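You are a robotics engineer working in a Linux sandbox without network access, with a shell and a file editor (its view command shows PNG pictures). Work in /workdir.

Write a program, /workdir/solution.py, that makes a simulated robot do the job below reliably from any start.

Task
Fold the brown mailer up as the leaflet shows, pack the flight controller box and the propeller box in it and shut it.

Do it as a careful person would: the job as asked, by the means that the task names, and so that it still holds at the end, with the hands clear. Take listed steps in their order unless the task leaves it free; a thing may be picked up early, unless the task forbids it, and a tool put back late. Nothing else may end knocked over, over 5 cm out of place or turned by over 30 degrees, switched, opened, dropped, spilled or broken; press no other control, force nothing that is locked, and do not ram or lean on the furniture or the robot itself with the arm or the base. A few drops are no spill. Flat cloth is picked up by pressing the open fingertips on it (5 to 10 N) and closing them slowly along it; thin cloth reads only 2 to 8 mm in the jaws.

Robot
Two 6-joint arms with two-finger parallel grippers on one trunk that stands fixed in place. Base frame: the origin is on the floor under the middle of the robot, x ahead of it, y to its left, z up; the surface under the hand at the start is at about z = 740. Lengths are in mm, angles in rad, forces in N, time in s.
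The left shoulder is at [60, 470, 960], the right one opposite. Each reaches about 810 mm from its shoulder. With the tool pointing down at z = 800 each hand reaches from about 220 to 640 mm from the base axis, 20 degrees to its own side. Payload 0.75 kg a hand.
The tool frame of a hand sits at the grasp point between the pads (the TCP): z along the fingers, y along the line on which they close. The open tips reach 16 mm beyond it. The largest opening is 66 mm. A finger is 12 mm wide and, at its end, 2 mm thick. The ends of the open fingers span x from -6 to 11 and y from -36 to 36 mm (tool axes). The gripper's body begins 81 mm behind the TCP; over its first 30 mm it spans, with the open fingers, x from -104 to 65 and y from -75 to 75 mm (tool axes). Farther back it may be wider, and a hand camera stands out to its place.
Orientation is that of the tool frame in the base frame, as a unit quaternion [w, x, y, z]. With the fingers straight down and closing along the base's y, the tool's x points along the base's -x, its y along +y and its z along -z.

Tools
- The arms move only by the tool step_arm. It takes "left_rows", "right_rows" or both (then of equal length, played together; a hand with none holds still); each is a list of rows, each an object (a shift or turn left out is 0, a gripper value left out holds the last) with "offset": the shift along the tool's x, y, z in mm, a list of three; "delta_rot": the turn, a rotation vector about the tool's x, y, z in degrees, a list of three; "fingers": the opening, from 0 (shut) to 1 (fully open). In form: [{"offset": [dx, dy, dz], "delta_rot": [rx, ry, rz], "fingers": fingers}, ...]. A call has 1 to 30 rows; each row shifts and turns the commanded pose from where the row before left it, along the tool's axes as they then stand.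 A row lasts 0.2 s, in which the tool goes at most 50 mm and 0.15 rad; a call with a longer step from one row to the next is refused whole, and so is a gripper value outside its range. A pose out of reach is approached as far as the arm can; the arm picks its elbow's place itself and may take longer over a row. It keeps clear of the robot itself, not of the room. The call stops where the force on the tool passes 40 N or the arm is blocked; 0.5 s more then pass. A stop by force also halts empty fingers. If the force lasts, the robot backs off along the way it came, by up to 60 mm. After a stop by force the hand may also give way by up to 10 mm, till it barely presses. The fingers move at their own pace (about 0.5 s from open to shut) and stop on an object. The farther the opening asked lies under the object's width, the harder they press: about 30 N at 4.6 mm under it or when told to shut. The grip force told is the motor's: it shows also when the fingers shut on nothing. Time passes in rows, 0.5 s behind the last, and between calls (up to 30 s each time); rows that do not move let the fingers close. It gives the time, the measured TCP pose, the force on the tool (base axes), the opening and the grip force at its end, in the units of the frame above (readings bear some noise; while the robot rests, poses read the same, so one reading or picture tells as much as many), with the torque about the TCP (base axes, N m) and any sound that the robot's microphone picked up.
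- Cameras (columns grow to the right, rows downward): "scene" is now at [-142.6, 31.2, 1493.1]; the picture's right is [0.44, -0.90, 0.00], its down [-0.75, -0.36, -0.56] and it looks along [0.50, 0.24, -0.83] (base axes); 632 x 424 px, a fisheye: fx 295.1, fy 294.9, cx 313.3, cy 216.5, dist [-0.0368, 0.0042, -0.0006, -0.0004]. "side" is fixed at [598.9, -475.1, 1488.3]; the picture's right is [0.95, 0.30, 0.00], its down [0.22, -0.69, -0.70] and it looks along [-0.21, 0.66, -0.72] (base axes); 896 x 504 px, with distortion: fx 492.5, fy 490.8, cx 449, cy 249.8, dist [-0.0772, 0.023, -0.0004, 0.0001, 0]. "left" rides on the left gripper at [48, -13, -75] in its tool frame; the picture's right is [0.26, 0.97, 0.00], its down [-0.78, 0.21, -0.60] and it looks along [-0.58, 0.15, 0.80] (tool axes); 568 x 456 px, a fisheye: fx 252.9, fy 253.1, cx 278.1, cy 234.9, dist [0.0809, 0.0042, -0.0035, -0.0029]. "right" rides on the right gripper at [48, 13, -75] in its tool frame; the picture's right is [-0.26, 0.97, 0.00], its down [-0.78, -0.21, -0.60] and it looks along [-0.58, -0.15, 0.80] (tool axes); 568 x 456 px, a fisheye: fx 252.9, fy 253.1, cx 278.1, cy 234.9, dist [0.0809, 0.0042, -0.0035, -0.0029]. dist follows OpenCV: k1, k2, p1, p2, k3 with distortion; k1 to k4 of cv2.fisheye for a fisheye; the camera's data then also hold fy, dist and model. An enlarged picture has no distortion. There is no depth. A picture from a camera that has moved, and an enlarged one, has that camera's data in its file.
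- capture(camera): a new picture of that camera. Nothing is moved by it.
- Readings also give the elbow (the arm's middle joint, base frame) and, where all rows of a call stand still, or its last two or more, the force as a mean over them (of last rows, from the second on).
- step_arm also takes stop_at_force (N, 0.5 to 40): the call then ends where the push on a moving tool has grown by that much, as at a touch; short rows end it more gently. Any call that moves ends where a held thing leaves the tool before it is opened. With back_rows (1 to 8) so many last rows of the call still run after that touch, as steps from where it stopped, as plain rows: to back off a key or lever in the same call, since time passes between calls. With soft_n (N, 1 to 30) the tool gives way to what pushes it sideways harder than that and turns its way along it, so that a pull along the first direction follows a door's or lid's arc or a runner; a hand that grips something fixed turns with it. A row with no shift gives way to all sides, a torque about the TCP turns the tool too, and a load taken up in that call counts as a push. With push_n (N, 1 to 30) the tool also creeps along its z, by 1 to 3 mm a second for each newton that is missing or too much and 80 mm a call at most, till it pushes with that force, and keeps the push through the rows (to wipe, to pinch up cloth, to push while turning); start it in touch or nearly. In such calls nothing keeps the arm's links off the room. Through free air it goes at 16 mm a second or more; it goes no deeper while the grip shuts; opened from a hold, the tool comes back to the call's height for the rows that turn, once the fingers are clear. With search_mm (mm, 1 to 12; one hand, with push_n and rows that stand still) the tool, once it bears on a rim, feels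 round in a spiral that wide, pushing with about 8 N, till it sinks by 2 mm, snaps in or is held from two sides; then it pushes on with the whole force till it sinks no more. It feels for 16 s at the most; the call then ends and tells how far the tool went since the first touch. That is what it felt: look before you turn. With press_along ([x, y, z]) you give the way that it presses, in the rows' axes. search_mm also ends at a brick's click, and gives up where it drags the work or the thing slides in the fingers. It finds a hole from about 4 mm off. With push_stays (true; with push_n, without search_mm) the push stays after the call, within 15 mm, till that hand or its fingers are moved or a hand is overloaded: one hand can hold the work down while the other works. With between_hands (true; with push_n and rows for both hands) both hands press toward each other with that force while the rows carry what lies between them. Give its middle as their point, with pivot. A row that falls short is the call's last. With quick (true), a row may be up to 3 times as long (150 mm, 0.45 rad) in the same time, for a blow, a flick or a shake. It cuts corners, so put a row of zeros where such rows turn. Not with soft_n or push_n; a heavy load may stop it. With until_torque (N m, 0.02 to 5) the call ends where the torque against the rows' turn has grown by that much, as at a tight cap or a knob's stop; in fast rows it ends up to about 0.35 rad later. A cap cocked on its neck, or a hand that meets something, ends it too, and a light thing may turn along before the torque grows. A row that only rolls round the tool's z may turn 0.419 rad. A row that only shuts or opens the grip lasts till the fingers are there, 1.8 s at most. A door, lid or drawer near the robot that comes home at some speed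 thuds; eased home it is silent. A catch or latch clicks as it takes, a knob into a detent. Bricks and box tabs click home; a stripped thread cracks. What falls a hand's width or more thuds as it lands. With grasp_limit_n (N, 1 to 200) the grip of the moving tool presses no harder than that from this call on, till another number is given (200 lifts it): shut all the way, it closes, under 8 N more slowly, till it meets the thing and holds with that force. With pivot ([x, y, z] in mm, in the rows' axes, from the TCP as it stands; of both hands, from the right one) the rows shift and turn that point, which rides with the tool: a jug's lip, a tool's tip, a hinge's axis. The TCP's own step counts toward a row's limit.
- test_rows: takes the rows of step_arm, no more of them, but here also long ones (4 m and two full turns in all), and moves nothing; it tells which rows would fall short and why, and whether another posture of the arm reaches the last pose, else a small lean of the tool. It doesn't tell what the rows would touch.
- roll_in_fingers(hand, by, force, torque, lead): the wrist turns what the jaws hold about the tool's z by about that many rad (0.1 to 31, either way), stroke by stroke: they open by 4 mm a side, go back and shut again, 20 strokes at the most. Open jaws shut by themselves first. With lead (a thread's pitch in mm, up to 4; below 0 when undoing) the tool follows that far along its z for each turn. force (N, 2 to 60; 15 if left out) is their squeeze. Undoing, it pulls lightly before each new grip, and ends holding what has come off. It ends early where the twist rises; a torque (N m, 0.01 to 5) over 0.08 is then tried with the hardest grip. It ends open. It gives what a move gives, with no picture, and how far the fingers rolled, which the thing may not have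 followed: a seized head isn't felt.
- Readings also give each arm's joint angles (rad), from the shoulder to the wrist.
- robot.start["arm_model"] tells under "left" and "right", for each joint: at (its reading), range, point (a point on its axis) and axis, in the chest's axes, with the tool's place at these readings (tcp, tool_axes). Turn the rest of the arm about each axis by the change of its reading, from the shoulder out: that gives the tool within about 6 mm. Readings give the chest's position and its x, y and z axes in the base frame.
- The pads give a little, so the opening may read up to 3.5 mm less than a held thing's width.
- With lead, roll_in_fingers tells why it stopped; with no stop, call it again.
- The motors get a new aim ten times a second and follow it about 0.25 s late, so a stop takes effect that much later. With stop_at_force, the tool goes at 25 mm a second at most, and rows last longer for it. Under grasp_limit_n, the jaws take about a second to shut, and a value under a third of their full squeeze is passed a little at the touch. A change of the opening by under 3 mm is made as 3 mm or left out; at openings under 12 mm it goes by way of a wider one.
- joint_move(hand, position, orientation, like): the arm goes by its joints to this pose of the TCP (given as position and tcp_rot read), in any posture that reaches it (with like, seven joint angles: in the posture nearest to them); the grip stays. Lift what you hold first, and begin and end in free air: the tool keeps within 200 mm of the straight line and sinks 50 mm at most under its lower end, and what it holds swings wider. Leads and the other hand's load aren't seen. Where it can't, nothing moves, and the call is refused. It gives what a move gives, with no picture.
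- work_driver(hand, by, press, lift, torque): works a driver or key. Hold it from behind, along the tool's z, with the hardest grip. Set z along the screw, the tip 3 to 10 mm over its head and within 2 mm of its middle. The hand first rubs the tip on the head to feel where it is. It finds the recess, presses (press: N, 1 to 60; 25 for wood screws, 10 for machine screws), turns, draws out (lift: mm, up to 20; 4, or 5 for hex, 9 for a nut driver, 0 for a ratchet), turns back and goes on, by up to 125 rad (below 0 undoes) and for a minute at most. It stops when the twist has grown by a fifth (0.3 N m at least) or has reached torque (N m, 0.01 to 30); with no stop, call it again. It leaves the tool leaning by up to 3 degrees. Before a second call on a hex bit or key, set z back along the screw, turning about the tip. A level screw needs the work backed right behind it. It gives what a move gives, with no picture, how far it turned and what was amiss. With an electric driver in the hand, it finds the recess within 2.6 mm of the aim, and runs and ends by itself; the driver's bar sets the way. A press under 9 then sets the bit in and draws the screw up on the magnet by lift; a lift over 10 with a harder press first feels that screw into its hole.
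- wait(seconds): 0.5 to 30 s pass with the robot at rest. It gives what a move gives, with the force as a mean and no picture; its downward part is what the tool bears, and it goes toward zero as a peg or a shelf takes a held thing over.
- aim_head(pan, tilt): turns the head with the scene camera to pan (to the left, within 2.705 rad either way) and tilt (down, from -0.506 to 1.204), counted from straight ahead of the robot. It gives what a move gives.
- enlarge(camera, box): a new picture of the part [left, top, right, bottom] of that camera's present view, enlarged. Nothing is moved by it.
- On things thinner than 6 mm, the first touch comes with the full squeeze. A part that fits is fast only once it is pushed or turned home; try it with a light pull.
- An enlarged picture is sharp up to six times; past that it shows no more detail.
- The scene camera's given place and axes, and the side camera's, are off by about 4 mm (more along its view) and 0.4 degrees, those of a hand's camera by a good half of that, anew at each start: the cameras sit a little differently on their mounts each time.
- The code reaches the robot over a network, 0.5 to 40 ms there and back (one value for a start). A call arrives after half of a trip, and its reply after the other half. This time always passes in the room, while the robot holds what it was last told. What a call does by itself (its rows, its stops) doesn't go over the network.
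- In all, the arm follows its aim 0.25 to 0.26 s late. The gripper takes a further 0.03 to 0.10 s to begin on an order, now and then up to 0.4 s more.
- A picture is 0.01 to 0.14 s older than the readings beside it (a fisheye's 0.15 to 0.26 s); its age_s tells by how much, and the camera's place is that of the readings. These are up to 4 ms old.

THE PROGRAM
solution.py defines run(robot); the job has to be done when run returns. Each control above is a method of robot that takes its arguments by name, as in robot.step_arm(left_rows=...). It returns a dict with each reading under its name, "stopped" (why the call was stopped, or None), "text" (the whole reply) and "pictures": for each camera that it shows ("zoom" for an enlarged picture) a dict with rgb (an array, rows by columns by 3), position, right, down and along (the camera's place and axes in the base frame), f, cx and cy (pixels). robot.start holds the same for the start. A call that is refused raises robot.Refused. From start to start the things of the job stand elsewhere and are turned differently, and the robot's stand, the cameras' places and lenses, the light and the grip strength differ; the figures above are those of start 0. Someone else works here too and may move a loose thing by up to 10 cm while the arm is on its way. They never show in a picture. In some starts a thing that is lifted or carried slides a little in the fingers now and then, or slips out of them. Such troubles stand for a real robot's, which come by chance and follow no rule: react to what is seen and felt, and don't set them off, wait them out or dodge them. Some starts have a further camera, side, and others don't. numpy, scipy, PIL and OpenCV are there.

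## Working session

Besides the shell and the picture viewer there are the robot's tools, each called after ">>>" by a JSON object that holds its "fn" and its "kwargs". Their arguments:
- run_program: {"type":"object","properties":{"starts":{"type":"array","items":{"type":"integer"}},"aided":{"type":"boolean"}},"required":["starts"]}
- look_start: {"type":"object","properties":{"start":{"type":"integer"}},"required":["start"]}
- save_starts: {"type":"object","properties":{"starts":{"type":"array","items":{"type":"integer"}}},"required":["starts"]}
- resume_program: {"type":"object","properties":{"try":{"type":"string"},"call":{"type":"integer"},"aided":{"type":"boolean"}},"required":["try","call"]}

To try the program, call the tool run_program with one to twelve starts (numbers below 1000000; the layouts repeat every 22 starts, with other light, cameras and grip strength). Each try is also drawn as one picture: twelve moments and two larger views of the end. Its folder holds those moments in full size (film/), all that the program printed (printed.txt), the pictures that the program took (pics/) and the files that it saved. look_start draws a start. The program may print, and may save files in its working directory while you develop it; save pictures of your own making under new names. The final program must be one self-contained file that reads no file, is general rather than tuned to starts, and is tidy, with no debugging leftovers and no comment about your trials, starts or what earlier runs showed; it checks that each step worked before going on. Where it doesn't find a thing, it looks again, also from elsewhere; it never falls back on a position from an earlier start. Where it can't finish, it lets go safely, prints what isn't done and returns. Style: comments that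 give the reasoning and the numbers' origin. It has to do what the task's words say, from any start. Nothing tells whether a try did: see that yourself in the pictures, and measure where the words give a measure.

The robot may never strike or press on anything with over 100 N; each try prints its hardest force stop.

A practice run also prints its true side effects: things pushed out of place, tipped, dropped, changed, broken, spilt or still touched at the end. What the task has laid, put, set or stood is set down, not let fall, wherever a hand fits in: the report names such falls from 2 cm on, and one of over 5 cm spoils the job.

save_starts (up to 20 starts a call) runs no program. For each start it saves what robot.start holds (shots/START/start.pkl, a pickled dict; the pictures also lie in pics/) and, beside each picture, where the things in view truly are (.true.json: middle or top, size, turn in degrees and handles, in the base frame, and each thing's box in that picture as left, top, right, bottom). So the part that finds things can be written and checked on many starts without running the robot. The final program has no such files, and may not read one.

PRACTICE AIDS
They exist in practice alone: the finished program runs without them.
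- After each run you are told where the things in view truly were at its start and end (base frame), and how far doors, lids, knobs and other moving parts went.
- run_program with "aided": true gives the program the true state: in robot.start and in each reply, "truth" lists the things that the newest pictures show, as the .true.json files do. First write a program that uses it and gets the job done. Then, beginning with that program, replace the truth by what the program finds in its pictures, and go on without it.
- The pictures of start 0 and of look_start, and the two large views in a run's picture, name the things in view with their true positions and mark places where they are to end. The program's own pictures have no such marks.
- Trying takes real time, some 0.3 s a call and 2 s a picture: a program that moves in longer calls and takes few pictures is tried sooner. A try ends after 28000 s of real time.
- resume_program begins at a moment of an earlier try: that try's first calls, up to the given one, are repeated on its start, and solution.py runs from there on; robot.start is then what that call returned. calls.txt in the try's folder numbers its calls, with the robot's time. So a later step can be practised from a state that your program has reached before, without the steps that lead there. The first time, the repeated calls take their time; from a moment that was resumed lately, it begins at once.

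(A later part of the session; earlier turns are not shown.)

```bash
cd /workdir; cat src/d_eyes.py src/d_find.py
```

```text
# ---------------------------------------------------------------------------------------------
# Seeing. The mailer's outline is fitted to the edges in the pictures. While the blank lies flat it
# also serves as a target that calibrates the joints and the cameras' mounts.
# ---------------------------------------------------------------------------------------------
# Spread of the unknowns: per arm six joint zeros and the camera's mount (shift, turn), then the
# head camera's mount. The joint zeros make up the "2 to 6 degrees" of the robot's description.
ARM_SPREAD = np.r_[0.03, 0.01, 0.01, 0.07, 0.03, 0.07, [2.5] * 3, [0.003] * 3]
SETUP_SPREAD = np.r_[ARM_SPREAD, ARM_SPREAD, [5.0] * 3, [0.007] * 3]
PICTURE_SPREAD = np.r_[[0.3] * 3, [0.001] * 3]          # what is left unexplained in a single picture


class View:
    """A picture with its lens, and the pose that its camera truly had."""

    def __init__(self, picture, arm=None, reading=None):
        self.picture, self.arm = picture, arm
        self.q = arm.read_joints(reading) if arm else None
        self.read_tool = arm.read_pose(reading) if arm else None
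        self.rgb = gaussian_filter(picture["rgb"].astype(np.float32), (0.7, 0.7, 0))
        self.warmth = self.rgb[..., 0] - self.rgb[..., 2]      # the card is orange, the room grey
        self.light = self.rgb.mean(axis=2)
        self.columns = slice(24, 30) if arm is None else slice(0, 12) if arm.side < 0 else slice(12, 24)

    def locate(self, setup, slack=np.zeros(6)):
        """Set the camera's pose; returns how it moves (shift, turn) with each unknown of the setup."""
        told = self.picture
        place, axes = np.array(told["position"]), np.array([told["right"], told["down"], told["along"]]).T
        own = setup[self.columns]
        if self.arm is None:
            place, axes, moves = place + own[:3], turn(own[3:]) @ axes, np.eye(6)
        else:
            read_tip, read_tool = self.read_tool
            tip, tool, jacobian, _ = self.arm.chain(self.q + own[:6])
            place = tip + tool @ (read_tool.T @ (place - read_tip) + own[6:9])
            axes = tool @ turn(own[9:]) @ read_tool.T @ axes
            jacobian[:3] += np.cross(jacobian[3:].T, place - tip).T
            moves = np.hstack([jacobian, np.kron(np.eye(2), tool)])
        self.place, self.axes = place + slack[:3], turn(slack[3:]) @ axes
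        return moves

    def project(self, points):
        told = self.picture
        x, y, z = np.moveaxis((points - self.place) @ self.axes, -1, 0)
        if told.get("model") == "fisheye":
            radius = np.hypot(x, y) + 1e-9
            angle = np.arctan2(radius, z)
            scale = angle * np.polyval(np.r_[told["dist"][::-1], 1], angle ** 2) / radius
        else:
            scale = 1 / np.maximum(z, 1e-3)
        return np.stack([told["cx"] + told["f"] * x * scale,
                         told["cy"] + told.get("fy", told["f"]) * y * scale], axis=-1)

    def shows(self, pixels, border=4):
        height, width = self.light.shape
        return np.all((pixels > border) & (pixels < vec(width, height) - 1 - border), axis=-1)

    @staticmethod
    def sample(image, pixels):
        return map_coordinates(image, [pixels[..., 1], pixels[..., 0]], order=1, mode="nearest")

    def from_above(self, corner, size, step):
        """The colours on a level plane as a map, rows along x and columns along y, from `corner` on."""
        cells = np.indices((int(size[0] / step), int(size[1] / step), 1))[..., 0]
        pixels = self.project(corner + step * np.moveaxis(cells, 0, -1))
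        colours = np.dstack([self.sample(self.rgb[..., k], pixels) for k in range(3)])
        return colours * self.shows(pixels, 0)[..., None]


def inside(outline, points, margin=0.0):
    """Which points lie within the outline's convex hull, or up to `margin` outside it."""
    hull = cv2.convexHull(outline.astype(np.float32))[:, 0]
    sides = np.roll(hull, -1, axis=0) - hull
    normals = np.c_[sides[:, 1], -sides[:, 0]] / np.linalg.norm(sides, axis=1)[:, None]
    return (points @ normals.T - np.sum(hull * normals, axis=1)).max(axis=-1) < margin


def rim_points(panel, spacing=5.0):
    """Points along a panel's outline on the flat blank, with the direction out of the panel at each."""
    points, normals = [], []
    corners = panel.outline
    sense = np.sign(cv2.contourArea(corners.astype(np.float32), oriented=True))
    for a, b in zip(corners, np.roll(corners, -1, axis=0)):
        count = int(np.linalg.norm(b - a) / spacing) if np.linalg.norm(b - a) > 8 else 0
        for share in (np.arange(count) + 0.5) / max(count, 1):
            points.append(vec(*(a + share * (b - a)), CARD / 2))
            normals.append(sense * np.cross(unit(vec(*(b - a), 0)), Z))
    return np.array(points), np.array(normals)


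RIMS = {name: rim_points(panel) for name, panel in PANELS.items()}


def depth_of_card(frames, eye, points):
    """For the ray from the eye through each point: at what multiple of that way it first meets card."""
    nearest = np.full(len(points), np.inf)
    for name, (rotation, shift) in frames.items():
        start, rays = (eye - shift) @ rotation, (points - eye) @ rotation
        share = (CARD / 2 - start[2]) / (rays[:, 2] + 1e-12)
        hit = (share > 0) & inside(PANELS[name].outline, start[:2] + share[:, None] * rays[:, :2], 0.3)
        nearest = np.where(hit, np.minimum(nearest, share), nearest)
    return nearest


class Edges:
    """The parts of the mailer's outline that a view should show, and where the picture has them."""

    def __init__(self, mailer, view, names=PANELS):
        frames = mailer.panel_frames()
        owner, points, outward, across = [], [], [], []
        for name in names:
            rotation, shift = frames[name]
            owner += [name] * len(RIMS[name][0])
            points.append(RIMS[name][0] @ rotation.T + shift)
            outward.append(RIMS[name][1] @ rotation.T)
            across.append(np.tile(rotation[:, 2], (len(points[-1]), 1)))
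        points, outward, across = map(np.vstack, (points, outward, across))
        # Of the two corners of a card's edge, the one that lies farther out is its silhouette.
        sight = points - view.place
        distance = np.linalg.norm(sight, axis=1)
        out = np.cross(np.cross(outward, across), sight)
        out *= (np.sign(np.sum(out * outward, axis=1)) / np.linalg.norm(out, axis=1))[:, None]
        points = points + across * np.sign(np.sum(out * across, axis=1))[:, None] * CARD / 2
        # An edge shows if what lies just beyond it is the room, or other card well behind it.
        beyond = (depth_of_card(frames, view.place, points + 2.5 * out) - 1) * distance
        hidden = (depth_of_card(frames, view.place, points - 1.0 * out) - 1) * distance < -12
        pixels = view.project(points)
        keep = (beyond > 12) & ~hidden & view.shows(pixels)
        self.view, self.owner = view, np.array(owner)[keep]
        self.points, self.pixels, self.on_card = points[keep], pixels[keep], np.isfinite(beyond[keep])
        along = view.project(self.points + np.cross(outward, across)[keep]) - self.pixels
        normals = np.c_[along[:, 1], -along[:, 0]] / np.linalg.norm(along, axis=1)[:, None]
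        outwards = np.sum(normals * (view.project(self.points + out[keep]) - self.pixels), axis=1)
        self.normals, self.scale = normals * np.sign(outwards)[:, None], np.abs(outwards)   # px per mm

    def contrast(self, reach):
        """Edge strength across each edge point, every half pixel up to `reach` pixels either way, and
        whether the robot, which is nearly black, is in the way there."""
        steps = np.arange(-reach - 3, reach + 3.01, 0.5)
        probes = self.pixels[:, None] + steps[None, :, None] * self.normals[:, None]
        warmth, light = View.sample(self.view.warmth, probes), View.sample(self.view.light, probes)
        strength = warmth[:, 4:-8] - warmth[:, 8:-4]
        strength[self.on_card] = 1.5 * np.abs(light[:, 4:-8] - light[:, 8:-4])[self.on_card]
        dark = np.minimum(light[:, 12:], light[:, :-12]) < 45
        return steps[6:-6], strength * ~dark, dark

    def search(self, reach_mm):
        """The offset in pixels of the best edge near each point, and whether there is one."""
        reach = np.clip(reach_mm * self.scale, 2.5, 40)
        steps, strength, _ = self.contrast(int(np.ceil(reach.max(initial=3))))
        nearness = np.maximum(0, 1 - 0.35 * (steps / reach[:, None]) ** 2) * (np.abs(steps) <= reach[:, None])
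        rows, best = np.arange(len(reach)), np.clip(np.argmax(strength * nearness, axis=1), 1, len(steps) - 2)
        before, peak, after = (strength[rows, best + k] for k in (-1, 0, 1))
        fine = np.clip((before - after) / np.minimum(before - 2 * peak + after, -1e-6), -2, 2) / 4
        return steps[best] + fine, (peak > 9) & (peak >= before) & (peak >= after)


def fit(mailer, views, setup, setup_weight, spread, reaches):
    """Least-squares fit of the mailer, and of the setup if its weight (inverse covariance) is given, to
    the edges in the views. spread is how far off each of x, y, heading and the creases may be at first.
    Returns the mailer, the setup, its new weight and the share of the outline that was found."""
    start = np.r_[setup, mailer.origin[:2], mailer.heading, [mailer.angles[c] for c in CREASES],
                  np.zeros(6 * len(views))]
    first_slack = len(start) - 6 * len(views)
    prior = np.diag(np.r_[np.full(30, 1e-7), spread, np.tile(PICTURE_SPREAD, len(views))] ** -2.0)
    if setup_weight is not None:
        prior[:30, :30] = setup_weight
    state = start.copy()
    for reach in reaches:
        mailer = Mailer(*state[30:33], dict(zip(CREASES, state[33:first_slack])))
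        frames, blocks, offsets, widths, tally = mailer.panel_frames(), [], [], [], []
        for k, view in enumerate(views):
            slack = slice(first_slack + 6 * k, first_slack + 6 * k + 6)
            moves = view.locate(state[:30], state[slack])
            edges = Edges(mailer, view)
            offset, found = edges.search(reach)
            # pull: how the edge moves across itself in the picture as its point moves in space
            pull = np.stack([np.sum((view.project(edges.points + 0.1 * axis) - edges.pixels) * edges.normals, axis=1)
                             for axis in (X, Y, Z)], axis=1) / 0.1
            block = np.zeros((len(pull), len(state)))
            block[:, slack] = -np.hstack([pull, np.cross(edges.points - view.place, pull)])
            block[:, view.columns] = block[:, slack] @ moves
            block[:, 30:32] = pull[:, :2]
            block[:, 32] = np.radians(np.cross(edges.points - mailer.origin, pull)[:, 2])
            for column, crease in enumerate(CREASES, 33):
                rotation, shift = frames[crease]
                lever = edges.points - (rotation @ PANELS[crease].pivot + shift)
                swing = np.radians(np.cross(lever, pull) @ (rotation @ PANELS[crease].axis))
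                block[:, column] = swing * np.isin(edges.owner, CARRIED[crease])
            blocks.append(block[found])
            offsets.append(offset[found])
            widths.append(np.maximum(0.6, reach * edges.scale[found] / 5))
            clear = ~edges.contrast(1)[2].any(axis=1) & ~edges.on_card
            tally.append((found & (np.abs(offset) < 1 + edges.scale))[clear])
        block, offset, width = np.vstack(blocks), np.concatenate(offsets), np.concatenate(widths)
        change = np.zeros(len(state))
        for _ in range(6):                  # Cauchy weights keep false edges from pulling
            weight = 1 / (width ** 2 + (offset - block @ change) ** 2) / 2
            normal = prior + (block.T * weight) @ block
            change = np.linalg.solve(normal, prior @ (start - state) + block.T @ (weight * offset))
        state = state + change
    mailer = Mailer(*state[30:33], dict(zip(CREASES, state[33:first_slack])))
    tally = np.concatenate(tally)
    return mailer, state[:30], np.linalg.inv(np.linalg.inv(normal)[:30, :30]), tally.sum() / (len(tally) + 10)


MAP_CORNER, MAP_SIZE, MAP_STEP = vec(-150, -450, TABLE + CARD), (1150, 1250), 4.0


def warmth_map(view):
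    """How orange the table looks from above, whatever the brightness, and where it is in sight."""
    colours = view.from_above(MAP_CORNER, MAP_SIZE, MAP_STEP)
    return (colours[..., 0] - colours[..., 2]) / (colours.sum(axis=2) + 30), colours.mean(axis=2) > 45


def spot(mailer, view, shades, headings):
    """A first guess at the mailer's place: where its silhouette best covers what is card-coloured."""
    (warmth, seen), (grey, orange), half = warmth_map(view), shades, 80
    card = (np.clip(2 * (warmth - grey) / (orange - grey) - 1, -1, 1) * seen).astype(np.float32)
    best = (-np.inf, None)
    for heading in headings:
        shape = np.zeros((2 * half + 1, 2 * half + 1), np.uint8)
        for corners in Mailer(*mailer.origin[:2], heading, mailer.angles).corners().values():
            rays = corners - view.place
            cells = (view.place + rays * (MAP_CORNER[2] - view.place[2]) / rays[:, 2:] - mailer.origin) / MAP_STEP + half
            cv2.fillPoly(shape, [np.round(cells[:, 1::-1]).astype(np.int32)], 1)
        pattern = 2.0 * shape - cv2.dilate(shape, np.ones((13, 13)))
        score = cv2.matchTemplate(card, pattern.astype(np.float32), cv2.TM_CCORR)
        if score.max() > best[0]:
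            cell = np.array(np.unravel_index(score.argmax(), score.shape))
            best = score.max(), Mailer(*(MAP_CORNER[:2] + MAP_STEP * (cell + half)), heading, mailer.angles)
    return best[1]


def scan(mailer, view, crease, angles):
    """Of these angles of one crease, the one at which the picture best shows the edges that go with it."""
    scores = []
    for angle in angles:
        edges = Edges(Mailer(*mailer.origin[:2], mailer.heading, mailer.angles | {crease: angle}), view)
        _, strength, dark = edges.contrast(2)
        scores.append(np.sum((np.minimum(strength.max(axis=1), 30) - 12) * ~dark.any(axis=1)))
    return angles[int(np.argmax(scores))]


class Eyes:
    """Takes pictures and keeps the calibration and the estimate of the mailer up to date."""

    def __init__(self, hands):
        self.hands, self.robot = hands, hands.robot
        self.setup, self.weight = np.zeros(30), np.diag(SETUP_SPREAD ** -2.0)
        self.mailer = self.shades = None
        # The head stays turned this way, so that its camera's error stays the same.
        self.robot.aim_head(pan=0.2, tilt=0.95)
        hands.wait(1)
        self.wide = View(self.robot.capture(camera="scene")["pictures"]["scene"])

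    def head_view(self, place, half):
        """An enlarged picture that reaches `half` mm to each side of a place."""
        self.wide.locate(self.setup)
        middle = self.wide.project(place)
        reach = half * self.wide.picture["f"] / np.linalg.norm(place - self.wide.place)
        size = self.wide.light.shape[::-1]
        box = np.r_[np.clip(middle - reach, 0, size), np.clip(middle + reach, 0, size)]
        view = View(self.robot.enlarge(camera="scene", box=[int(k) for k in box])["pictures"]["zoom"])
        view.locate(self.setup)
        return view

    def hand_view(self, arm):
        view = View(self.robot.capture(camera=arm.name)["pictures"][arm.name], arm, self.hands.reading)
        view.locate(self.setup)
        return view

    def find_blank(self):
        """Look for the flat blank all over the work area. Returns whether its outline was seen."""
        view = self.head_view(vec(400, 150, TABLE), 370)
        # The light may have any cast, so the table's and the card's colour are taken from the work area.
        warmth, seen = (image[95:190, 60:250] for image in warmth_map(view))
        self.shades = np.percentile(warmth[seen], [25, 93])
        guess = spot(Mailer(370, 150, 0), view, self.shades, range(-180, 180, 3))
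        self.mailer, _, _, share = fit(guess, [view], self.setup, self.weight,
                                       np.r_[20, 20, 5, np.full(len(CREASES), 0.01)], (12, 8, 5, 3, 2))
        self.mailer.angles = dict.fromkeys(CREASES, 0.0)
        return share > 0.35

    def calibrate(self, views):
        """Learn the setup from views of the flat blank. Returns whether they agreed with each other."""
        mailer, setup, weight, share = fit(self.mailer, views, self.setup, self.weight,
                                           np.r_[8, 8, 2, np.full(len(CREASES), 0.01)],
                                           (25, 16, 10, 6, 4, 2.5, 2))
        trace("calibrate", share, mailer.origin, mailer.heading, setup[:6] * 1e3, setup[12:18] * 1e3)
        if share > 0.55:
            self.mailer, self.setup, self.weight = Mailer(*mailer.origin[:2], mailer.heading), setup, weight
            self.hands.left.zero, self.hands.right.zero = setup[:6], setup[12:18]
        return share > 0.55

    def look(self, expected=None, view=None):
        """See where the mailer lies now, for it may have slid or been moved, and how far the creases
        that have just been worked on are from the angles expected of them."""
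        expected = expected or {}
        known = self.mailer
        guess = Mailer(*known.origin[:2], known.heading, known.angles | expected)
        middle, half = (vec(0, 70, 0), 320) if guess.angles["back"] < 20 else (vec(0, 20, 60), 250)
        mailer, share = self.match(guess, view or self.head_view(known.origin + known.axes @ middle, half), expected)
        trace("look", share, mailer.origin[:2], mailer.heading, ' '.join(f'{ab(c)}={a:.0f}' for c, a in mailer.angles.items() if abs(a) > 2.5), D.told())
        if share < 0.35:
            raise Snag("the mailer is not seen")
        self.mailer = mailer

    def match(self, guess, view, loose):
        spread = np.r_[20, 20, 5, [15 if c in loose else 4 if guess.angles[c] else 1e-6 for c in CREASES]]
        placed = spot(guess, view, self.shades, guess.heading + np.arange(-45, 46, 3))
        results = []
        for mailer in (guess, placed):
            rough = fit(mailer, [view], self.setup, None, np.r_[20, 20, 5, np.full(len(CREASES), 1e-6)], (12, 8, 5))[0]
            mailer = Mailer(*rough.origin[:2], rough.heading, guess.angles)
            for crease in loose:
                mailer.angles[crease] = scan(mailer, view, crease, np.arange(-29.5, 125, 4))
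            mailer, _, _, share = fit(mailer, [view], self.setup, None, spread, (5, 3, 2))
            mailer.angles = {c: a if guess.angles[c] else 0.0 for c, a in mailer.angles.items()}
            results.append((mailer, share))
        return max(results, key=lambda result: result[1])


class Box:
    """One of the things to pack. It is all of one colour, but for a white strip along its top."""

    def __init__(self, name, length, width, channel, parking, berth):
        self.name, self.size, self.channel = name, vec(length, width, 18), channel
        self.parking, self.berth = parking, berth
        self.place, self.heading = None, 0.0    # the middle of its underside, and where its length points

    def faces(self, place, heading, eye, strip):
        """The faces that are seen from the eye, less this share of the top, as corners in the base frame."""
        ring = np.array([(-1, -1, 0), (1, -1, 0), (1, 1, 0), (-1, 1, 0)]) / 2
        faces = [np.maximum(ring, (-1, strip - 0.5, 0)) + Z]
        faces += [np.array([a, b, b + Z, a + Z]) for a, b in zip(ring, np.roll(ring, -1, axis=0))]
        faces = [place + face * self.size @ about(Z, heading).T for face in faces]
        return [f for f in faces if np.cross(f[1] - f[0], f[2] - f[1]) @ (eye - f[0]) > 0]

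    def match(self, view, middle, reach, step, headings):
        """The pose within `reach` of `middle` that best covers what has the box's colour, with the share
        of the box that is seen there. Colour in a band around it counts against it, and a light strip for
        it. What the robot hides, or the card from the head camera, is left out."""
        half = int(75 / step)
        corner = middle + vec(*(-reach - half * step), self.size[2])
        colours = view.from_above(corner, 2 * (reach + half * step) + step, step)
        own, others = colours[..., self.channel], np.delete(colours, self.channel, axis=2).mean(axis=2)
        tinted = ((own - others) / (own + others + 20) > 0.17).astype(np.uint8)
        tinted = cv2.morphologyEx(tinted, cv2.MORPH_CLOSE, np.ones((int(11 / step) | 1,) * 2))    # the lettering
        hidden = (colours.max(axis=2) < 50) | (view.arm is None) & (colours[..., 0] > 1.6 * colours[..., 2])
        hidden = hidden.astype(np.uint8)
        for patch in cv2.findContours(tinted, cv2.RETR_EXTERNAL, cv2.CHAIN_APPROX_SIMPLE)[0]:
            cv2.fillConvexPoly(hidden, cv2.convexHull(patch), 1)        # glare bites pieces out of a patch
        cover, light = np.where(tinted, 1, hidden - 1.0), np.log(colours.min(axis=2) + 40)

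        def silhouette(heading, strip):
            shape = np.zeros((2 * half + 1,) * 2, np.uint8)
            for face in self.faces(middle, heading, view.place, strip):
                rays = face - view.place
                cells = (view.place + rays * (corner[2] - view.place[2]) / rays[:, 2:] - middle) / step + half
                cv2.fillConvexPoly(shape, np.round(16 * cells[:, 1::-1]).astype(np.int32), 1, shift=4)
            return shape

        def under(image, pattern):
            return cv2.matchTemplate(image.astype(np.float32), pattern.astype(np.float32), cv2.TM_CCORR)

        best = (-np.inf, 0, middle, 0)
        for heading in headings:
            whole, coloured = silhouette(heading, 0), silhouette(heading, 0.31)
            around, strip = cv2.dilate(whole, np.ones((int(24 / step) | 1,) * 2)), whole - coloured
            lighter = under(light, strip / strip.sum() - (around - whole) / (around - whole).sum())
            for shape, bonus in ((coloured, 0.3 * np.minimum(lighter, 0.6)), (whole, 0)):   # or lying on its face
                share = (under(cover, shape) - under(tinted, around - shape)) / shape.sum()
                cell = np.unravel_index(np.argmax(share + bonus), share.shape)
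                if (share + bonus)[cell] > best[0]:
                    best = (share + bonus)[cell], share[cell], middle + vec(*(step * np.array(cell) - reach), 0), heading
        return best[1:]

    def find(self, view, middle, reach):
        """Look for the box in a view, first roughly and then finely. Returns whether it was seen."""
        _, place, _ = self.match(view, middle, vec(*reach), 4, range(0, 360, 15))
        _, place, heading = self.match(view, place, vec(24, 24), 2, range(0, 360, 6))
        share, place, heading = self.match(view, place, vec(5, 5), 1, heading + np.arange(-6, 7))
        trace("box", self.name[:4], share, place, heading)
        if share > 0.5:
            self.place, self.heading = place, heading
        return share > 0.5
```

```bash
cd /workdir; cat src/e_work.py
```

```text
# ---------------------------------------------------------------------------------------------
# Working on the mailer. Places are given in its frame and written for the right hand; the left
# hand mirrors them. A stance is (azimuth, lean, spin) as in attitude().
# ---------------------------------------------------------------------------------------------
# Both hands reach all of the blank here, and it stays on the table and clear of the battery packs.
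HOME = Mailer(372, 84, -90)
AWAY = (400, -50, 240), (-30, 10, -90)      # where a hand waits, out of the head camera's view
LOOKOUT = (200, -20, 200), (0, 25, -90)      # from here a hand's camera sees all of the mailer
BESIDE = (235, 0, 120)                      # here a hand can turn any way without touching the standing lid
# Poses from which the hand cameras see the blank with all joints of the wrist turned differently.
SURVEY = (((150, 0, 120), (-30, 5, 0)), ((110, -10, 65), (-20, 35, 85)), ((130, 60, 90), (10, 30, 40)),
          ((120, 20, 75), (-70, 25, -90)), ((110, 40, 70), (15, 48, -100)), ((110, 90, 80), (-35, 25, -150)))
ON_SIDE_PANEL, ASTRIDE_WALL = (0, 20, -90), (-86, 22, -85)      # stances that clear the standing walls and lid
# Places on the blank, well inside a panel, where a fingertip can press.
PRESS_SPOTS = np.array([(side * x, y, 0.0) for side in (-1, 1) for x, y in (
    (125, -25), (125, 0), (125, 25), (192, 0), (60, 0), (0, -85), (60, -88), (0, 88), (60, 88), (0, 170), (50, 170))])


class Worker:
    def __init__(self, hands, eyes):
        self.hands, self.eyes = hands, eyes
        self.left, self.right = self.arms = hands.left, hands.right
        self.short = 0.0                    # how far short of HOME the flat blank has to stay

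    @property
    def mailer(self):
        return self.eyes.mailer

    def at(self, arm, place, stance, gap=0.0, force=(0, 0, 0), finger=0, frame=None):
        """A waypoint. With finger = +1 or -1, place is that of the fingertip on that side of the tool's
        y axis, not of the middle between the two."""
        mirror = vec(arm.side, 1, 1)
        axes = attitude(*stance) if isinstance(stance, tuple) else stance
        place = np.array(place, float) - finger * axes[:, 1] * gap / 2
        axes = mirror[:, None] * axes * vec(1, arm.side, 1)
        return (frame or self.mailer).pose(place * mirror, axes, gap, np.array(force, float) * mirror)

    def tip(self, arm, finger=0):
        """Where the hand, or one fingertip, truly is, in the terms of at()."""
        place, axes = self.hands.where(arm)
        mirror = vec(arm.side, 1, 1)
        return self.mailer.local(place + finger * arm.side * axes[:, 1] * self.hands.gap(arm) / 2) * mirror

    def go(self, arm, path, step=32.0, free=False):
        return self.hands.move({arm: path}, step, trim=[arm] if free else [])

    def stance_now(self, arm):
        """The tool axes that the hand was last told, in the terms of at()."""
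        return vec(arm.side, 1, 1)[:, None] * (self.mailer.axes.T @ arm.true_pose(arm.q)[1]) * vec(1, arm.side, 1)

    def leave(self, arm, *places):
        """Draw the hand back by way of these places to its own side, without turning it."""
        axes, gap = self.stance_now(arm), self.hands.gap(arm)
        self.go(arm, [self.at(arm, place, axes, gap) for place in (*places, BESIDE)], 24, free=True)

    def come(self, arm, stance, gap, *places):
        """Turn the hand while it is beside the mailer, then bring it in by way of these places."""
        self.go(arm, [self.at(arm, place, stance, gap) for place in (BESIDE, *places)], 28, free=True)

    def go_away(self, *arms):
        self.hands.move({arm: [self.at(arm, *AWAY, OPEN, frame=HOME)] for arm in arms}, trim=arms)

    def draw_back(self):
        """After a snag the hands let go of the card, back out along their fingers and go aside."""
        for arm in sorted(self.arms, key=lambda arm: -arm.force[2]):    # a holding hand is the last to go
            (place, axes), gap = self.hands.where(arm), min(OPEN, self.hands.gap(arm) + 8)
            if self.tip(arm)[0] > 300:
                continue
            way = [Pose(place - back * axes[:, 2] + 0.2 * back * Z, axes, gap) for back in (0, 10, 40, 70, 95)]
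            for _ in range(3):
                try:
                    self.go(arm, [pose for pose in way if arm.joints_for(pose.place, axes) is not None] or way, 10)
                    self.go(arm, [Pose(*self.hands.where(arm))], free=True)
                    self.go(arm, [self.at(arm, (*BESIDE[:2], max(BESIDE[2], self.tip(arm)[2])), AWAY[1], gap)], 20, free=True)
                    break
                except Snag:
                    way = way[2:] or way
        self.go_away(*self.arms)

    def look(self, expected=None):
        """Look at the mailer with the head camera, and if need be again with the hands away or from a hand."""
        for elsewhere in (None, None, self.right, self.left):
            try:
                if elsewhere:
                    self.go(elsewhere, [self.at(elsewhere, *LOOKOUT, OPEN, frame=HOME)], free=True)
                    self.hands.wait(0.6)
                self.eyes.look(expected, elsewhere and self.eyes.hand_view(elsewhere))
                return
            except Snag:
                self.go_away(*self.arms)
        raise Trouble("the mailer is no longer seen")

    def persist(self, what, step, expected, done, tries=3):
        """Take a step, look at the creases that it works on, and take it again until it is seen to be done."""
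        for attempt in range(tries):
            if done(self.mailer.angles):
                return
            trace("--", what, attempt)
            self.align(14, 6.5)
            try:
                outcome = step(attempt)
            except Snag as snag:
                outcome = None
                print(f"{what}: {snag}")
                trace("SNAG", snag)
                check("snag")
                self.draw_back()
            self.look(outcome or expected)
        if not done(self.mailer.angles):
            raise Trouble(f"{what} did not work in {tries} tries")

    def survey(self):
        """Find the blank and calibrate both arms on it."""
        for _ in range(3):
            self.go_away(*self.arms)
            if not self.eyes.find_blank():
                continue
            views = [self.eyes.head_view(self.mailer.origin + self.mailer.axes @ vec(0, 70, 0), 250)]
            for place, stance in SURVEY:
                self.hands.move({arm: [self.at(arm, place, stance, OPEN, frame=HOME)] for arm in self.arms},
                                trim=self.arms)
                self.hands.wait(0.6)        # the arm settles, and a picture is up to 0.26 s old
                views += [self.eyes.hand_view(arm) for arm in self.arms]
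            if self.eyes.calibrate(views):
                return
        raise Trouble("the flat mailer was not found")

    def align(self, near=8, square=2.5):
        """Bring the mailer to HOME unless it is within so many mm and degrees of it."""
        wanted = None
        for _ in range(10):
            start, angles = self.mailer, self.mailer.angles
            flat = angles["back"] < 20
            if flat and wanted is not None and 8 < (wanted - start.origin)[0] < 30:
                self.short = min(30, HOME.origin[0] - start.origin[0] + 2)      # the flap has met the leaflet's stand
            shift, swing = HOME.origin - flat * self.short * X - start.origin, wrap(HOME.heading - start.heading)
            trace("align", shift, swing)
            if np.linalg.norm(shift) < near and abs(swing) < square:
                return
            wanted = start.origin + shift if np.linalg.norm(shift) < 35 else None
            shift, swing = shift * min(1, 90 / np.linalg.norm(shift)), np.clip(swing, -30, 30)
            locked = [arm for arm in self.arms if angles[arm.name + " outer"] > 82]
            try:
                if angles["flap"] > 20 or not locked and max(angles["left outer"], angles["right outer"]) > 10:
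                    return                  # there is nothing to take it by
                elif locked:
                    self.drag(locked[0], shift, swing)
                else:
                    self.slide(shift, swing)
            except Snag as snag:
                trace("SNAG", snag)
                self.draw_back()
            self.go_away(*self.arms)
            self.look()
            if not locked:
                near, square = min(near, 8), min(square, 2.5)
        if np.linalg.norm(shift) > 30 or abs(swing) > 8:
            raise Trouble("the mailer does not slide into reach")

    def slide(self, shift, swing):
        """Rubber grips card better than card grips the table, so the blank follows two fingertips that press
        on it far apart. Once a wall stands they press on the side panels."""
        start = self.mailer

        def carried(spot, share):
            return start.origin + share * shift + spot @ about(Z, start.heading + share * swing).T

        if start.angles["back"] < 20:
            stances = {arm: attitude(-120 * arm.side, 28, 180) for arm in self.arms}
            spots = {arm: PRESS_SPOTS[np.argmin(np.linalg.norm(carried(PRESS_SPOTS, 0.5) - wish, axis=1))]
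                     for arm, wish in ((self.left, vec(385, 245, TABLE)), (self.right, vec(385, -35, TABLE)))}
        else:
            stances = {arm: self.at(arm, Z, ON_SIDE_PANEL).axes for arm in self.arms}
            spots = {arm: 145 * arm.side * X for arm in self.arms}
            self.hands.move({arm: [self.at(arm, BESIDE, ON_SIDE_PANEL)] for arm in self.arms}, trim=self.arms)

        def poses(share, height, lead=dict.fromkeys(self.arms, 0), rows=1):
            return {arm: [Pose(carried(spots[arm], share) + height * Z + lead[arm], stances[arm], 0)] * rows
                    for arm in self.arms}

        self.hands.move(poses(0, 60))
        self.hands.move(poses(0, 10), 16, trim=self.arms)
        self.hands.move(poses(0, 10, rows=7), push_n=6)
        self.hands.move(poses(0.5, 10), 4, push_n=6)
        self.hands.move(poses(1, 10), 4, push_n=6)
        # The soft arms trail by up to 25 mm. They make that up, and are eased before they lift.
        lag = {arm: (carried(spots[arm], 1) - self.hands.where(arm)[0]) * vec(1, 1, 0) for arm in self.arms}
        self.hands.move(poses(1, 10, lag, rows=2), 4, push_n=6)
        self.hands.move(poses(1, 10), 8, push_n=6)
        self.hands.move(poses(1, 80), 12, trim=self.arms)
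        self.eyes.mailer = Mailer(*(start.origin + shift)[:2], start.heading + swing, start.angles)

    def drag(self, arm, shift, swing):
        """Take the mailer by a locked side wall and draw it over the table."""
        start, grip = self.mailer, (EAR_X, -10, 42)
        self.come(arm, ASTRIDE_WALL, 40, (150, -10, 100), (EAR_X, -10, 90))
        self.go(arm, [self.at(arm, grip, ASTRIDE_WALL, 40)], 10)
        self.hands.move({arm: [self.at(arm, grip, ASTRIDE_WALL)] * 6}, grasp_limit_n=30)
        self.eyes.mailer = Mailer(*(start.origin + shift)[:2], start.heading + swing, start.angles)
        self.go(arm, [self.at(arm, grip, ASTRIDE_WALL)], 5)
        self.go(arm, [self.at(arm, grip, ASTRIDE_WALL, 40)] * 4)
        self.leave(arm, (EAR_X, -10, 90), (150, -10, 100))

    def hold(self, arm, x, y, stance, gap=0, newtons=18, level=CARD):
        """Press the card down with the fingertips, which hover 10 mm over the spot."""
        self.go(arm, [self.at(arm, (x, y, level + 1), stance, gap, (0, 0, -8))], 5)
        touch = self.tip(arm)
        trace("hold", touch)
        if abs(touch[2] - level - 1) > 5:
            raise Snag("the holding hand did not come down on the card")
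        self.go(arm, [self.at(arm, touch, stance, gap, -newtons * Z)])
```

```bash
cd /workdir; cat src/f_fold.py
```

```text
PRYING = (0, 11, -90)                       # the lean keeps the inner finger off the card
CREASE_MOMENT = 0.95                        # N mm per mm of length that a crease takes while it is folded


class Folder(Worker):
    """The folding steps. A crease springs back by four tenths of the angle that it was bent to, so
    walls and ears are folded nearly flat for a few seconds and then stand square by themselves."""

    def pry(self, arm, crease, reach, degrees, attempt):
        """Raise a flat panel, which ends `reach` mm beyond its crease. No finger gets under
        it, so the outer fingertip stands on the table, pushes against the panel's edge and takes it along by
        friction. Too light a foot climbs the edge, too heavy a one sticks to the table: attempts differ."""
        down, push = ((3, 7), (5, 9), (2, 6), (7, 11))[attempt % 4]

        def pose(radius, angle, force, lift=0.0):
            return self.at(arm, crease + radius * (X * cos(angle) + Z * sin(angle)) + lift * Z, PRYING, 50, force, -1)

        self.go(arm, [pose(reach + 8, 0, 0 * Z, 40), pose(reach + 8, 0, 0 * Z, 11)], 16, free=True)
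        self.go(arm, [pose(reach + 8, 0, -4 * Z)], 4)
        crease = vec(crease[0], crease[1], self.tip(arm, -1)[2])
        self.go(arm, [pose(reach + 8, 0, -down * Z - 2 * X), pose(reach, 0, -down * Z - push * X)], 3)
        trace("edge", crease[2], self.tip(arm, -1) - reach * X - crease)
        radius = self.tip(arm, -1)[0] - crease[0]
        self.go(arm, [pose(radius, a, Z - np.interp(degrees - a, (-6, 12), (0, 5)) * (X * cos(a) + Z * sin(a)))
                      for a in (0, 3, *np.linspace(8, degrees, 8))], 7)
        self.go(arm, [pose(reach + 22, a, 0 * Z) for a in (degrees - 5, 25)], 16, free=True)

    def raise_wall(self, wall):
        """The left hand folds the front or the back wall over while the right one holds the blank.
        One fingertip keeps the blank from turning only if it stands roughly in line with the push."""
        arm, holder, end, low = self.left, self.right, 1 if wall == "back" else -1, (0, 60, -90)
        if wall == "back":
            # The lid goes on from this wall, so the hand turns along and keeps it between its fingers.
            stances = {0: low, 25: (3, 71, -68), 60: (9, 77, -28), 100: (33, 63, 28), 130: (55, 49, 50), 165: (60, 47, 51)}
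            holding, way_in, near, far = (-72, 39, 42), [(170, -20, 80), (50, -15, 45)], (70, 145), (20, -20)
            handle, crease, reach = "left wing", vec(WING_X, 176, 0), WING_END - WING_X
        else:
            stances = {0: low, 30: (-12, 64, -125), 60: (-22, 58, -158), 125: (-25, 56, -160), 160: (-26, 51, -161)}
            holding, way_in, near, far = (-86, 20, 94), [(170, 5, 100), (45, 5, 90)], (38, 2), (38, 34)
            handle, crease, reach = "left front ear", vec(EAR_X, -76, 0), EAR_END - EAR_X

        def behind(angle, x, radius, load):
            """The lower finger behind the wall. Past 134 degrees the ears' roots bear on the base."""
            along, inward = vec(0, end * cos(angle), sin(angle)), vec(0, -end * sin(angle), cos(angle))
            place = vec(x, end * WALL_Y, 0) + radius * along + np.interp(angle, (0, 45), (2, -2)) * inward
            gap = OPEN if wall == "back" else np.interp(angle, (100, 130), (OPEN, 30))
            force = CREASE_MOMENT * 180 / radius * inward - np.interp(angle, (125, 158), (0, 13)) * Z
            return self.at(arm, place, blend(angle, stances), gap, load * force, finger=-1)

        def swing(start, stop, x, loads, radius=53):
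            count = int(abs(stop - start) / 9) + 2
            self.go(arm, [behind(angle, x, radius, load) for angle, load
                          in zip(np.linspace(start, stop, count), np.linspace(*loads, count))], 12)

        def step_back():
            self.go(holder, [self.at(holder, (*spot, 16), holding, span) for spot in (self.tip(holder)[:2], far)], 16, free=True)
            self.hold(holder, *far, holding, span)

        def lift_handle():
            self.come(holder, holding, span, *way_in, (*near, 13))
            self.hold(holder, *near, holding, span)
            self.come(arm, PRYING, 50)
            for attempt in range(5):
                self.pry(arm, crease, reach, 50, attempt)
                self.go(arm, [self.at(arm, (180, crease[1], 40), PRYING, 50, finger=-1)], 20, free=True)
                self.eyes.look({handle: 15})
                if self.mailer.angles[handle] > 10:
                    return
            raise Snag(f"the {handle} does not come off the table")

        # The lower finger slips under a pried panel like a spatula. It would wedge under the wall itself, so
        # it first lifts the wall by that panel, and goes further in once the wall stays ajar.
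        span, ajar = 0 if wall == "back" else 56, self.mailer.angles[wall]
        if ajar > 22:
            self.come(holder, holding, span, *way_in, (*far, 13))
            self.hold(holder, *far, holding, span)
            ajar = min(ajar - 12, 70)
            self.come(arm, blend(ajar, stances), OPEN)
            self.go(arm, [behind(ajar, x, 53, 0) for x in (185, 66)], 16, free=True)
        elif wall == "back":
            lift_handle()
            step_back()
            self.go(arm, [self.at(arm, (160, 180, 14), low, OPEN, finger=-1)], 20, free=True)
            self.go(arm, [self.at(arm, (x, 180, z), low, OPEN, finger=-1) for x, z in ((145, 5), (108, 5), (92, 7), (74, 13))], 8)
            check("in")
            swing(8, 96, 74, (1, 1), 123)
            check("96")
            swing(85, 40, 78, (0.5, 0), 123)
            ajar = 36
            self.go(arm, [behind(ajar, 165, 123, 0), behind(ajar, 165, 53, 0), behind(ajar, 66, 53, 0)], 16, free=True)
        else:
            lift_handle()
            self.go(arm, [self.at(arm, (160, -100, 14), low, OPEN, finger=-1)], 20, free=True)
            self.go(arm, [self.at(arm, place, low, OPEN, finger=-1)
                          for place in ((150, -100, 5), (125, -104, 5), (100, -107, 6), (76, -108, 7))], 8)
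            swing(10, 80, 79, (1, 1))
            check("75")
            swing(70, 20, 82, (0.5, 0))
            # The pried ear would dig into the card beside the base like a pawl, so it is bent back flat.
            self.go(arm, [behind(*spot, 0) for spot in ((15, 170, 53), (80, 170, 42), (80, 130, 42))], 16, free=True)
            self.go(arm, [behind(angle, 130, 38, -0.4) for angle in (60, 45, 30, 15, 6, 6)], 8)
            check("flat")
            self.go(arm, [behind(*spot, 0) for spot in ((35, 140, 40), (35, 170, 45), (8, 170, 53))], 16, free=True)
            ajar = 12
            self.go(arm, [behind(8, 110, 53, 0), behind(ajar, 66, 53, 0)], 10, free=True)
            step_back()
        check("behind")
        swing(ajar + 8, 110, 66, (0.6, 1))
        check('110')
        swing(115, 158, 66, (1, 1))
        self.hands.wait(10)
        check("158")
        swing(150, 75, 66, (0.7, 0))
        self.go(arm, [behind(70, 190, 53, 0)])
        self.leave(arm)
        self.leave(holder, (*far, 13), *way_in[::-1])

    def raise_walls(self):
        for wall, loose in (("back", {"lid": -10, "left wing": 15}), ("front", {"left front ear": 1, "right front ear": -5})):
            self.persist(f"raising the {wall} wall", lambda attempt: self.raise_wall(wall), {wall: 88} | loose,
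                         lambda angles: angles[wall] > 72)
            D.stage(wall)

    def fold_ear(self, arm, wall):
        """Shut fingers come in low from the side and take the ear round until it nearly meets its wall."""
        end = 1 if wall == "back" else -1
        stances = {"back": {20: (8, 56, -22), 95: (-3, 51, -19), 170: (-20, 55, -33)},
                   "front": {20: (-8, 56, -35), 95: (0, 51, -25), 170: (21, 55, -19)}}[wall]
        height = 22                         # low down, where the wall gives least
        root = vec(EAR_X, end * (WALL_Y + height / np.tan(np.radians(max(60, self.mailer.angles[wall])))), height)

        def pose(angle, radius=42, load=0, lift=0):
            along, inward = vec(cos(angle), -end * sin(angle), 0), vec(-sin(angle), -end * cos(angle), 0)
            place = root + radius * along + np.interp(angle, (90, 150), (-4, 0)) * inward + lift * Z
            return self.at(arm, place, blend(angle, stances), 0, load * CREASE_MOMENT * 58 / radius * inward)

        self.go(arm, [pose(10, 72, lift=20), pose(-25, 72, lift=14), pose(-48, 66, lift=8), pose(-48, lift=6)], 20, free=True)
        self.go(arm, [pose(angle, load=1) for angle in range(-30, 171, 10)], 10)
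        self.hands.wait(1)
        self.go(arm, [pose(angle) for angle in (150, 130, 110, 90, 70)] + [pose(40, 60), pose(25, 72, lift=20)], 14)

    def fold_ears_on(self, arm):
        holder, beside = self.hands.other(arm), ON_SIDE_PANEL
        self.come(holder, beside, 0, (180, 0, 35), (140, 0, 13))
        self.hold(holder, 140, 0, beside, newtons=20)
        self.come(arm, (8, 56, -22), 0, (190, 50, 50))
        for wall in ("back", "front"):
            if self.mailer.angles[f"{arm.name} {wall} ear"] < 78:
                self.fold_ear(arm, wall)
        self.leave(arm)
        if arm is self.right:
            self.stand_walls(arm)
        self.leave(holder, (143, 0, 15), (180, 0, 35))

    def fold_ears(self):
        for arm in self.arms:
            ears = {f"{arm.name} {wall} ear": 92 for wall in ("back", "front")}
            wanted = dict.fromkeys(ears, 78) | ({"back": 81, "front": 81} if arm is self.right else {})
            self.persist(f"folding the {arm.name} ears in", lambda attempt: self.fold_ears_on(arm),
                         {"front": 86, "back": 86} | ears, lambda angles: all(angles[c] >= wanted[c] for c in wanted))

    def stand_walls(self, arm):
        """A worked crease stays anywhere within 17 degrees, and folding the ears has pushed the walls to
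        the outer end of that range. There the ears would stand in the way of the side walls' tops."""
        def pose(place, stance):
            return self.at(arm, place, stance, 0, force=(0, 0, 0))

        stance = (18, 56, -20)
        self.come(arm, stance, 0, (165, 135, 105))
        lid = self.mailer.angles["lid"]
        self.go(arm, [pose(vec(120, WALL_Y + 3, 0) + HEIGHT * vec(0, cos(a), sin(a)) + 66 * vec(0, cos(a + lid), sin(a + lid)), stance)
                      for a in (54, 70, 82, 91, 91, 80)] + [pose((165, 85, 125), stance)], 10)
        self.leave(arm)
        self.come(arm, PRYING, 0, (110, -92, 90))
        self.go(arm, [pose((60, y, z), PRYING) for y, z in ((-92, 80), (-92, 48), (-59, 48), (-59, 48), (-72, 48), (-75, 90))], 10)
        self.leave(arm, (150, -60, 110))

    def roll_side(self, arm, attempt):
        """Raise the outer wall, roll the inner one over the ears and pinch the two together."""
        holder, holding = self.hands.other(arm), (0, 8, 55)
        stances = {65: (8, 50, -90), 110: (8, 45, -90), 150: (3, 35, -90), 180: (-25, 21, -90), 210: (-66, 21, -89),
                   240: (-82, 22, -88), 270: ASTRIDE_WALL}
        clicks = self.hands.clicks
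        self.come(holder, holding, 0, (170, -15, 100), (40, -15, 90), (40, -10, 13))
        self.hold(holder, 40, -10, holding, newtons=17)

        def pose(angle, finger, radius=42, load=1):
            """A fingertip behind the inner wall, which has turned by this angle in all."""
            outer, stance = np.clip(angle - 35, 0, 90), blend(angle, stances)
            place = vec(SIDE_X, 0, CARD / 2)
            for length, toward in ((HEIGHT, outer), (INNER_X - TOP_X, (outer + angle) / 2), (radius, angle), (2, angle - 90)):
                place += length * vec(cos(toward), 0, sin(toward))
            force = load * (1.2 if outer < 90 else CREASE_MOMENT * 108 / radius) * vec(-sin(angle), 0, cos(angle))
            behind_wall = (place[0] - SIDE_X - np.interp(angle, (170, 200), (16, 3))) / attitude(*stance)[0, 1]
            return self.at(arm, place, stance, OPEN if angle < 130 else min(OPEN, behind_wall), force, finger)

        self.come(arm, PRYING, 50)
        if self.mailer.angles[arm.name + " outer"] < 18:
            for tried in range(attempt, attempt + 4):
                self.pry(arm, vec((TOP_X + INNER_X) / 2, 0, 0), INNER_END - (TOP_X + INNER_X) / 2, 62, tried)
                self.go(arm, [self.at(arm, (265, 0, 45), PRYING, 50, finger=-1)], 20, free=True)
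                self.eyes.look({arm.name + " inner": 15})
                if self.mailer.angles[arm.name + " inner"] + self.mailer.angles[arm.name + " top"] > 8:
                    break
            # The outer finger slips under the pried wall and lifts the whole side.
            self.go(arm, [pose(8, -1, 85, 0)], 20, free=True)
            self.go(arm, [pose(8, -1, 52, 0)] + [pose(angle, -1) for angle in range(16, 127, 10)], 9)
            check("126")
            self.go(arm, [pose(angle, -1, 42, 0) for angle in (105, 85, 65, 48)] + [pose(40, -1, 95, 0)], 16)
        # Now the inner finger rolls it, while the outer one keeps the outer wall from springing back.
        self.go(arm, [self.at(arm, (x, 0, z), stances[65], OPEN, finger=1) for x, z in ((235, 130), (235, 80), (200, 78))], 20, free=True)
        radii = {70: (36,), 130: (24,), 190: (22,), 232: (51,), 265: (35,)}
        self.go(arm, [pose(angle, 1, *blend(angle, radii)) for angle in range(70, 191, 10)], 9)
        check("190")
        self.go(arm, [pose(angle, 1, *blend(angle, radii)) for angle in range(197, 233, 7)], 5)
        check("232")
        self.go(arm, [pose(angle, 1, *blend(angle, radii)) for angle in range(235, 266, 5)], 3)
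        check("265")

        def pinch(height, gap, push=0):
            return self.at(arm, (EAR_X, 0, height), stances[270], gap, -push * Z)

        for push in (14, 18, 22):
            self.hands.move({arm: [pinch(33, 0)] * 5}, grasp_limit_n=30)
            self.hands.move({arm: [pinch(33, 0), pinch(28, 0, push - 2), pinch(16, 0, push)]}, 3, grasp_limit_n=push / 2 + 2)
            check("down")
            self.hands.move({arm: [pinch(20, 0), pinch(20, 24), pinch(20, 24)]}, grasp_limit_n=30)
            if self.hands.clicks >= clicks + 2:
                break
            self.go(arm, [pinch(33, 18)], 8)
        self.leave(arm, (EAR_X, -10, 90), (150, -20, 110))
        self.leave(holder, (40, -10, 15), (40, -15, 90), (170, -15, 100))
        if self.hands.clicks == clicks:
            raise Snag("the tabs did not click")
        self.mailer.angles |= {f"{arm.name} {part}": angle for part, angle in
                               (("top", 80), ("inner", 100), ("front ear", 90), ("back ear", 90))}
        return {arm.name + " outer": 90}

    def roll_sides(self):
        for arm in self.arms:
            outer, top, inner = (f"{arm.name} {part}" for part in ("outer", "top", "inner"))
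            self.persist(f"locking the {arm.name} side wall", lambda attempt: self.roll_side(arm, attempt),
                         {outer: 45, inner: 50, top: 40},
                         lambda angles: angles[outer] > 82 and angles[top] + angles[inner] > 160, tries=4)
            D.stage("roll_" + arm.name)
```

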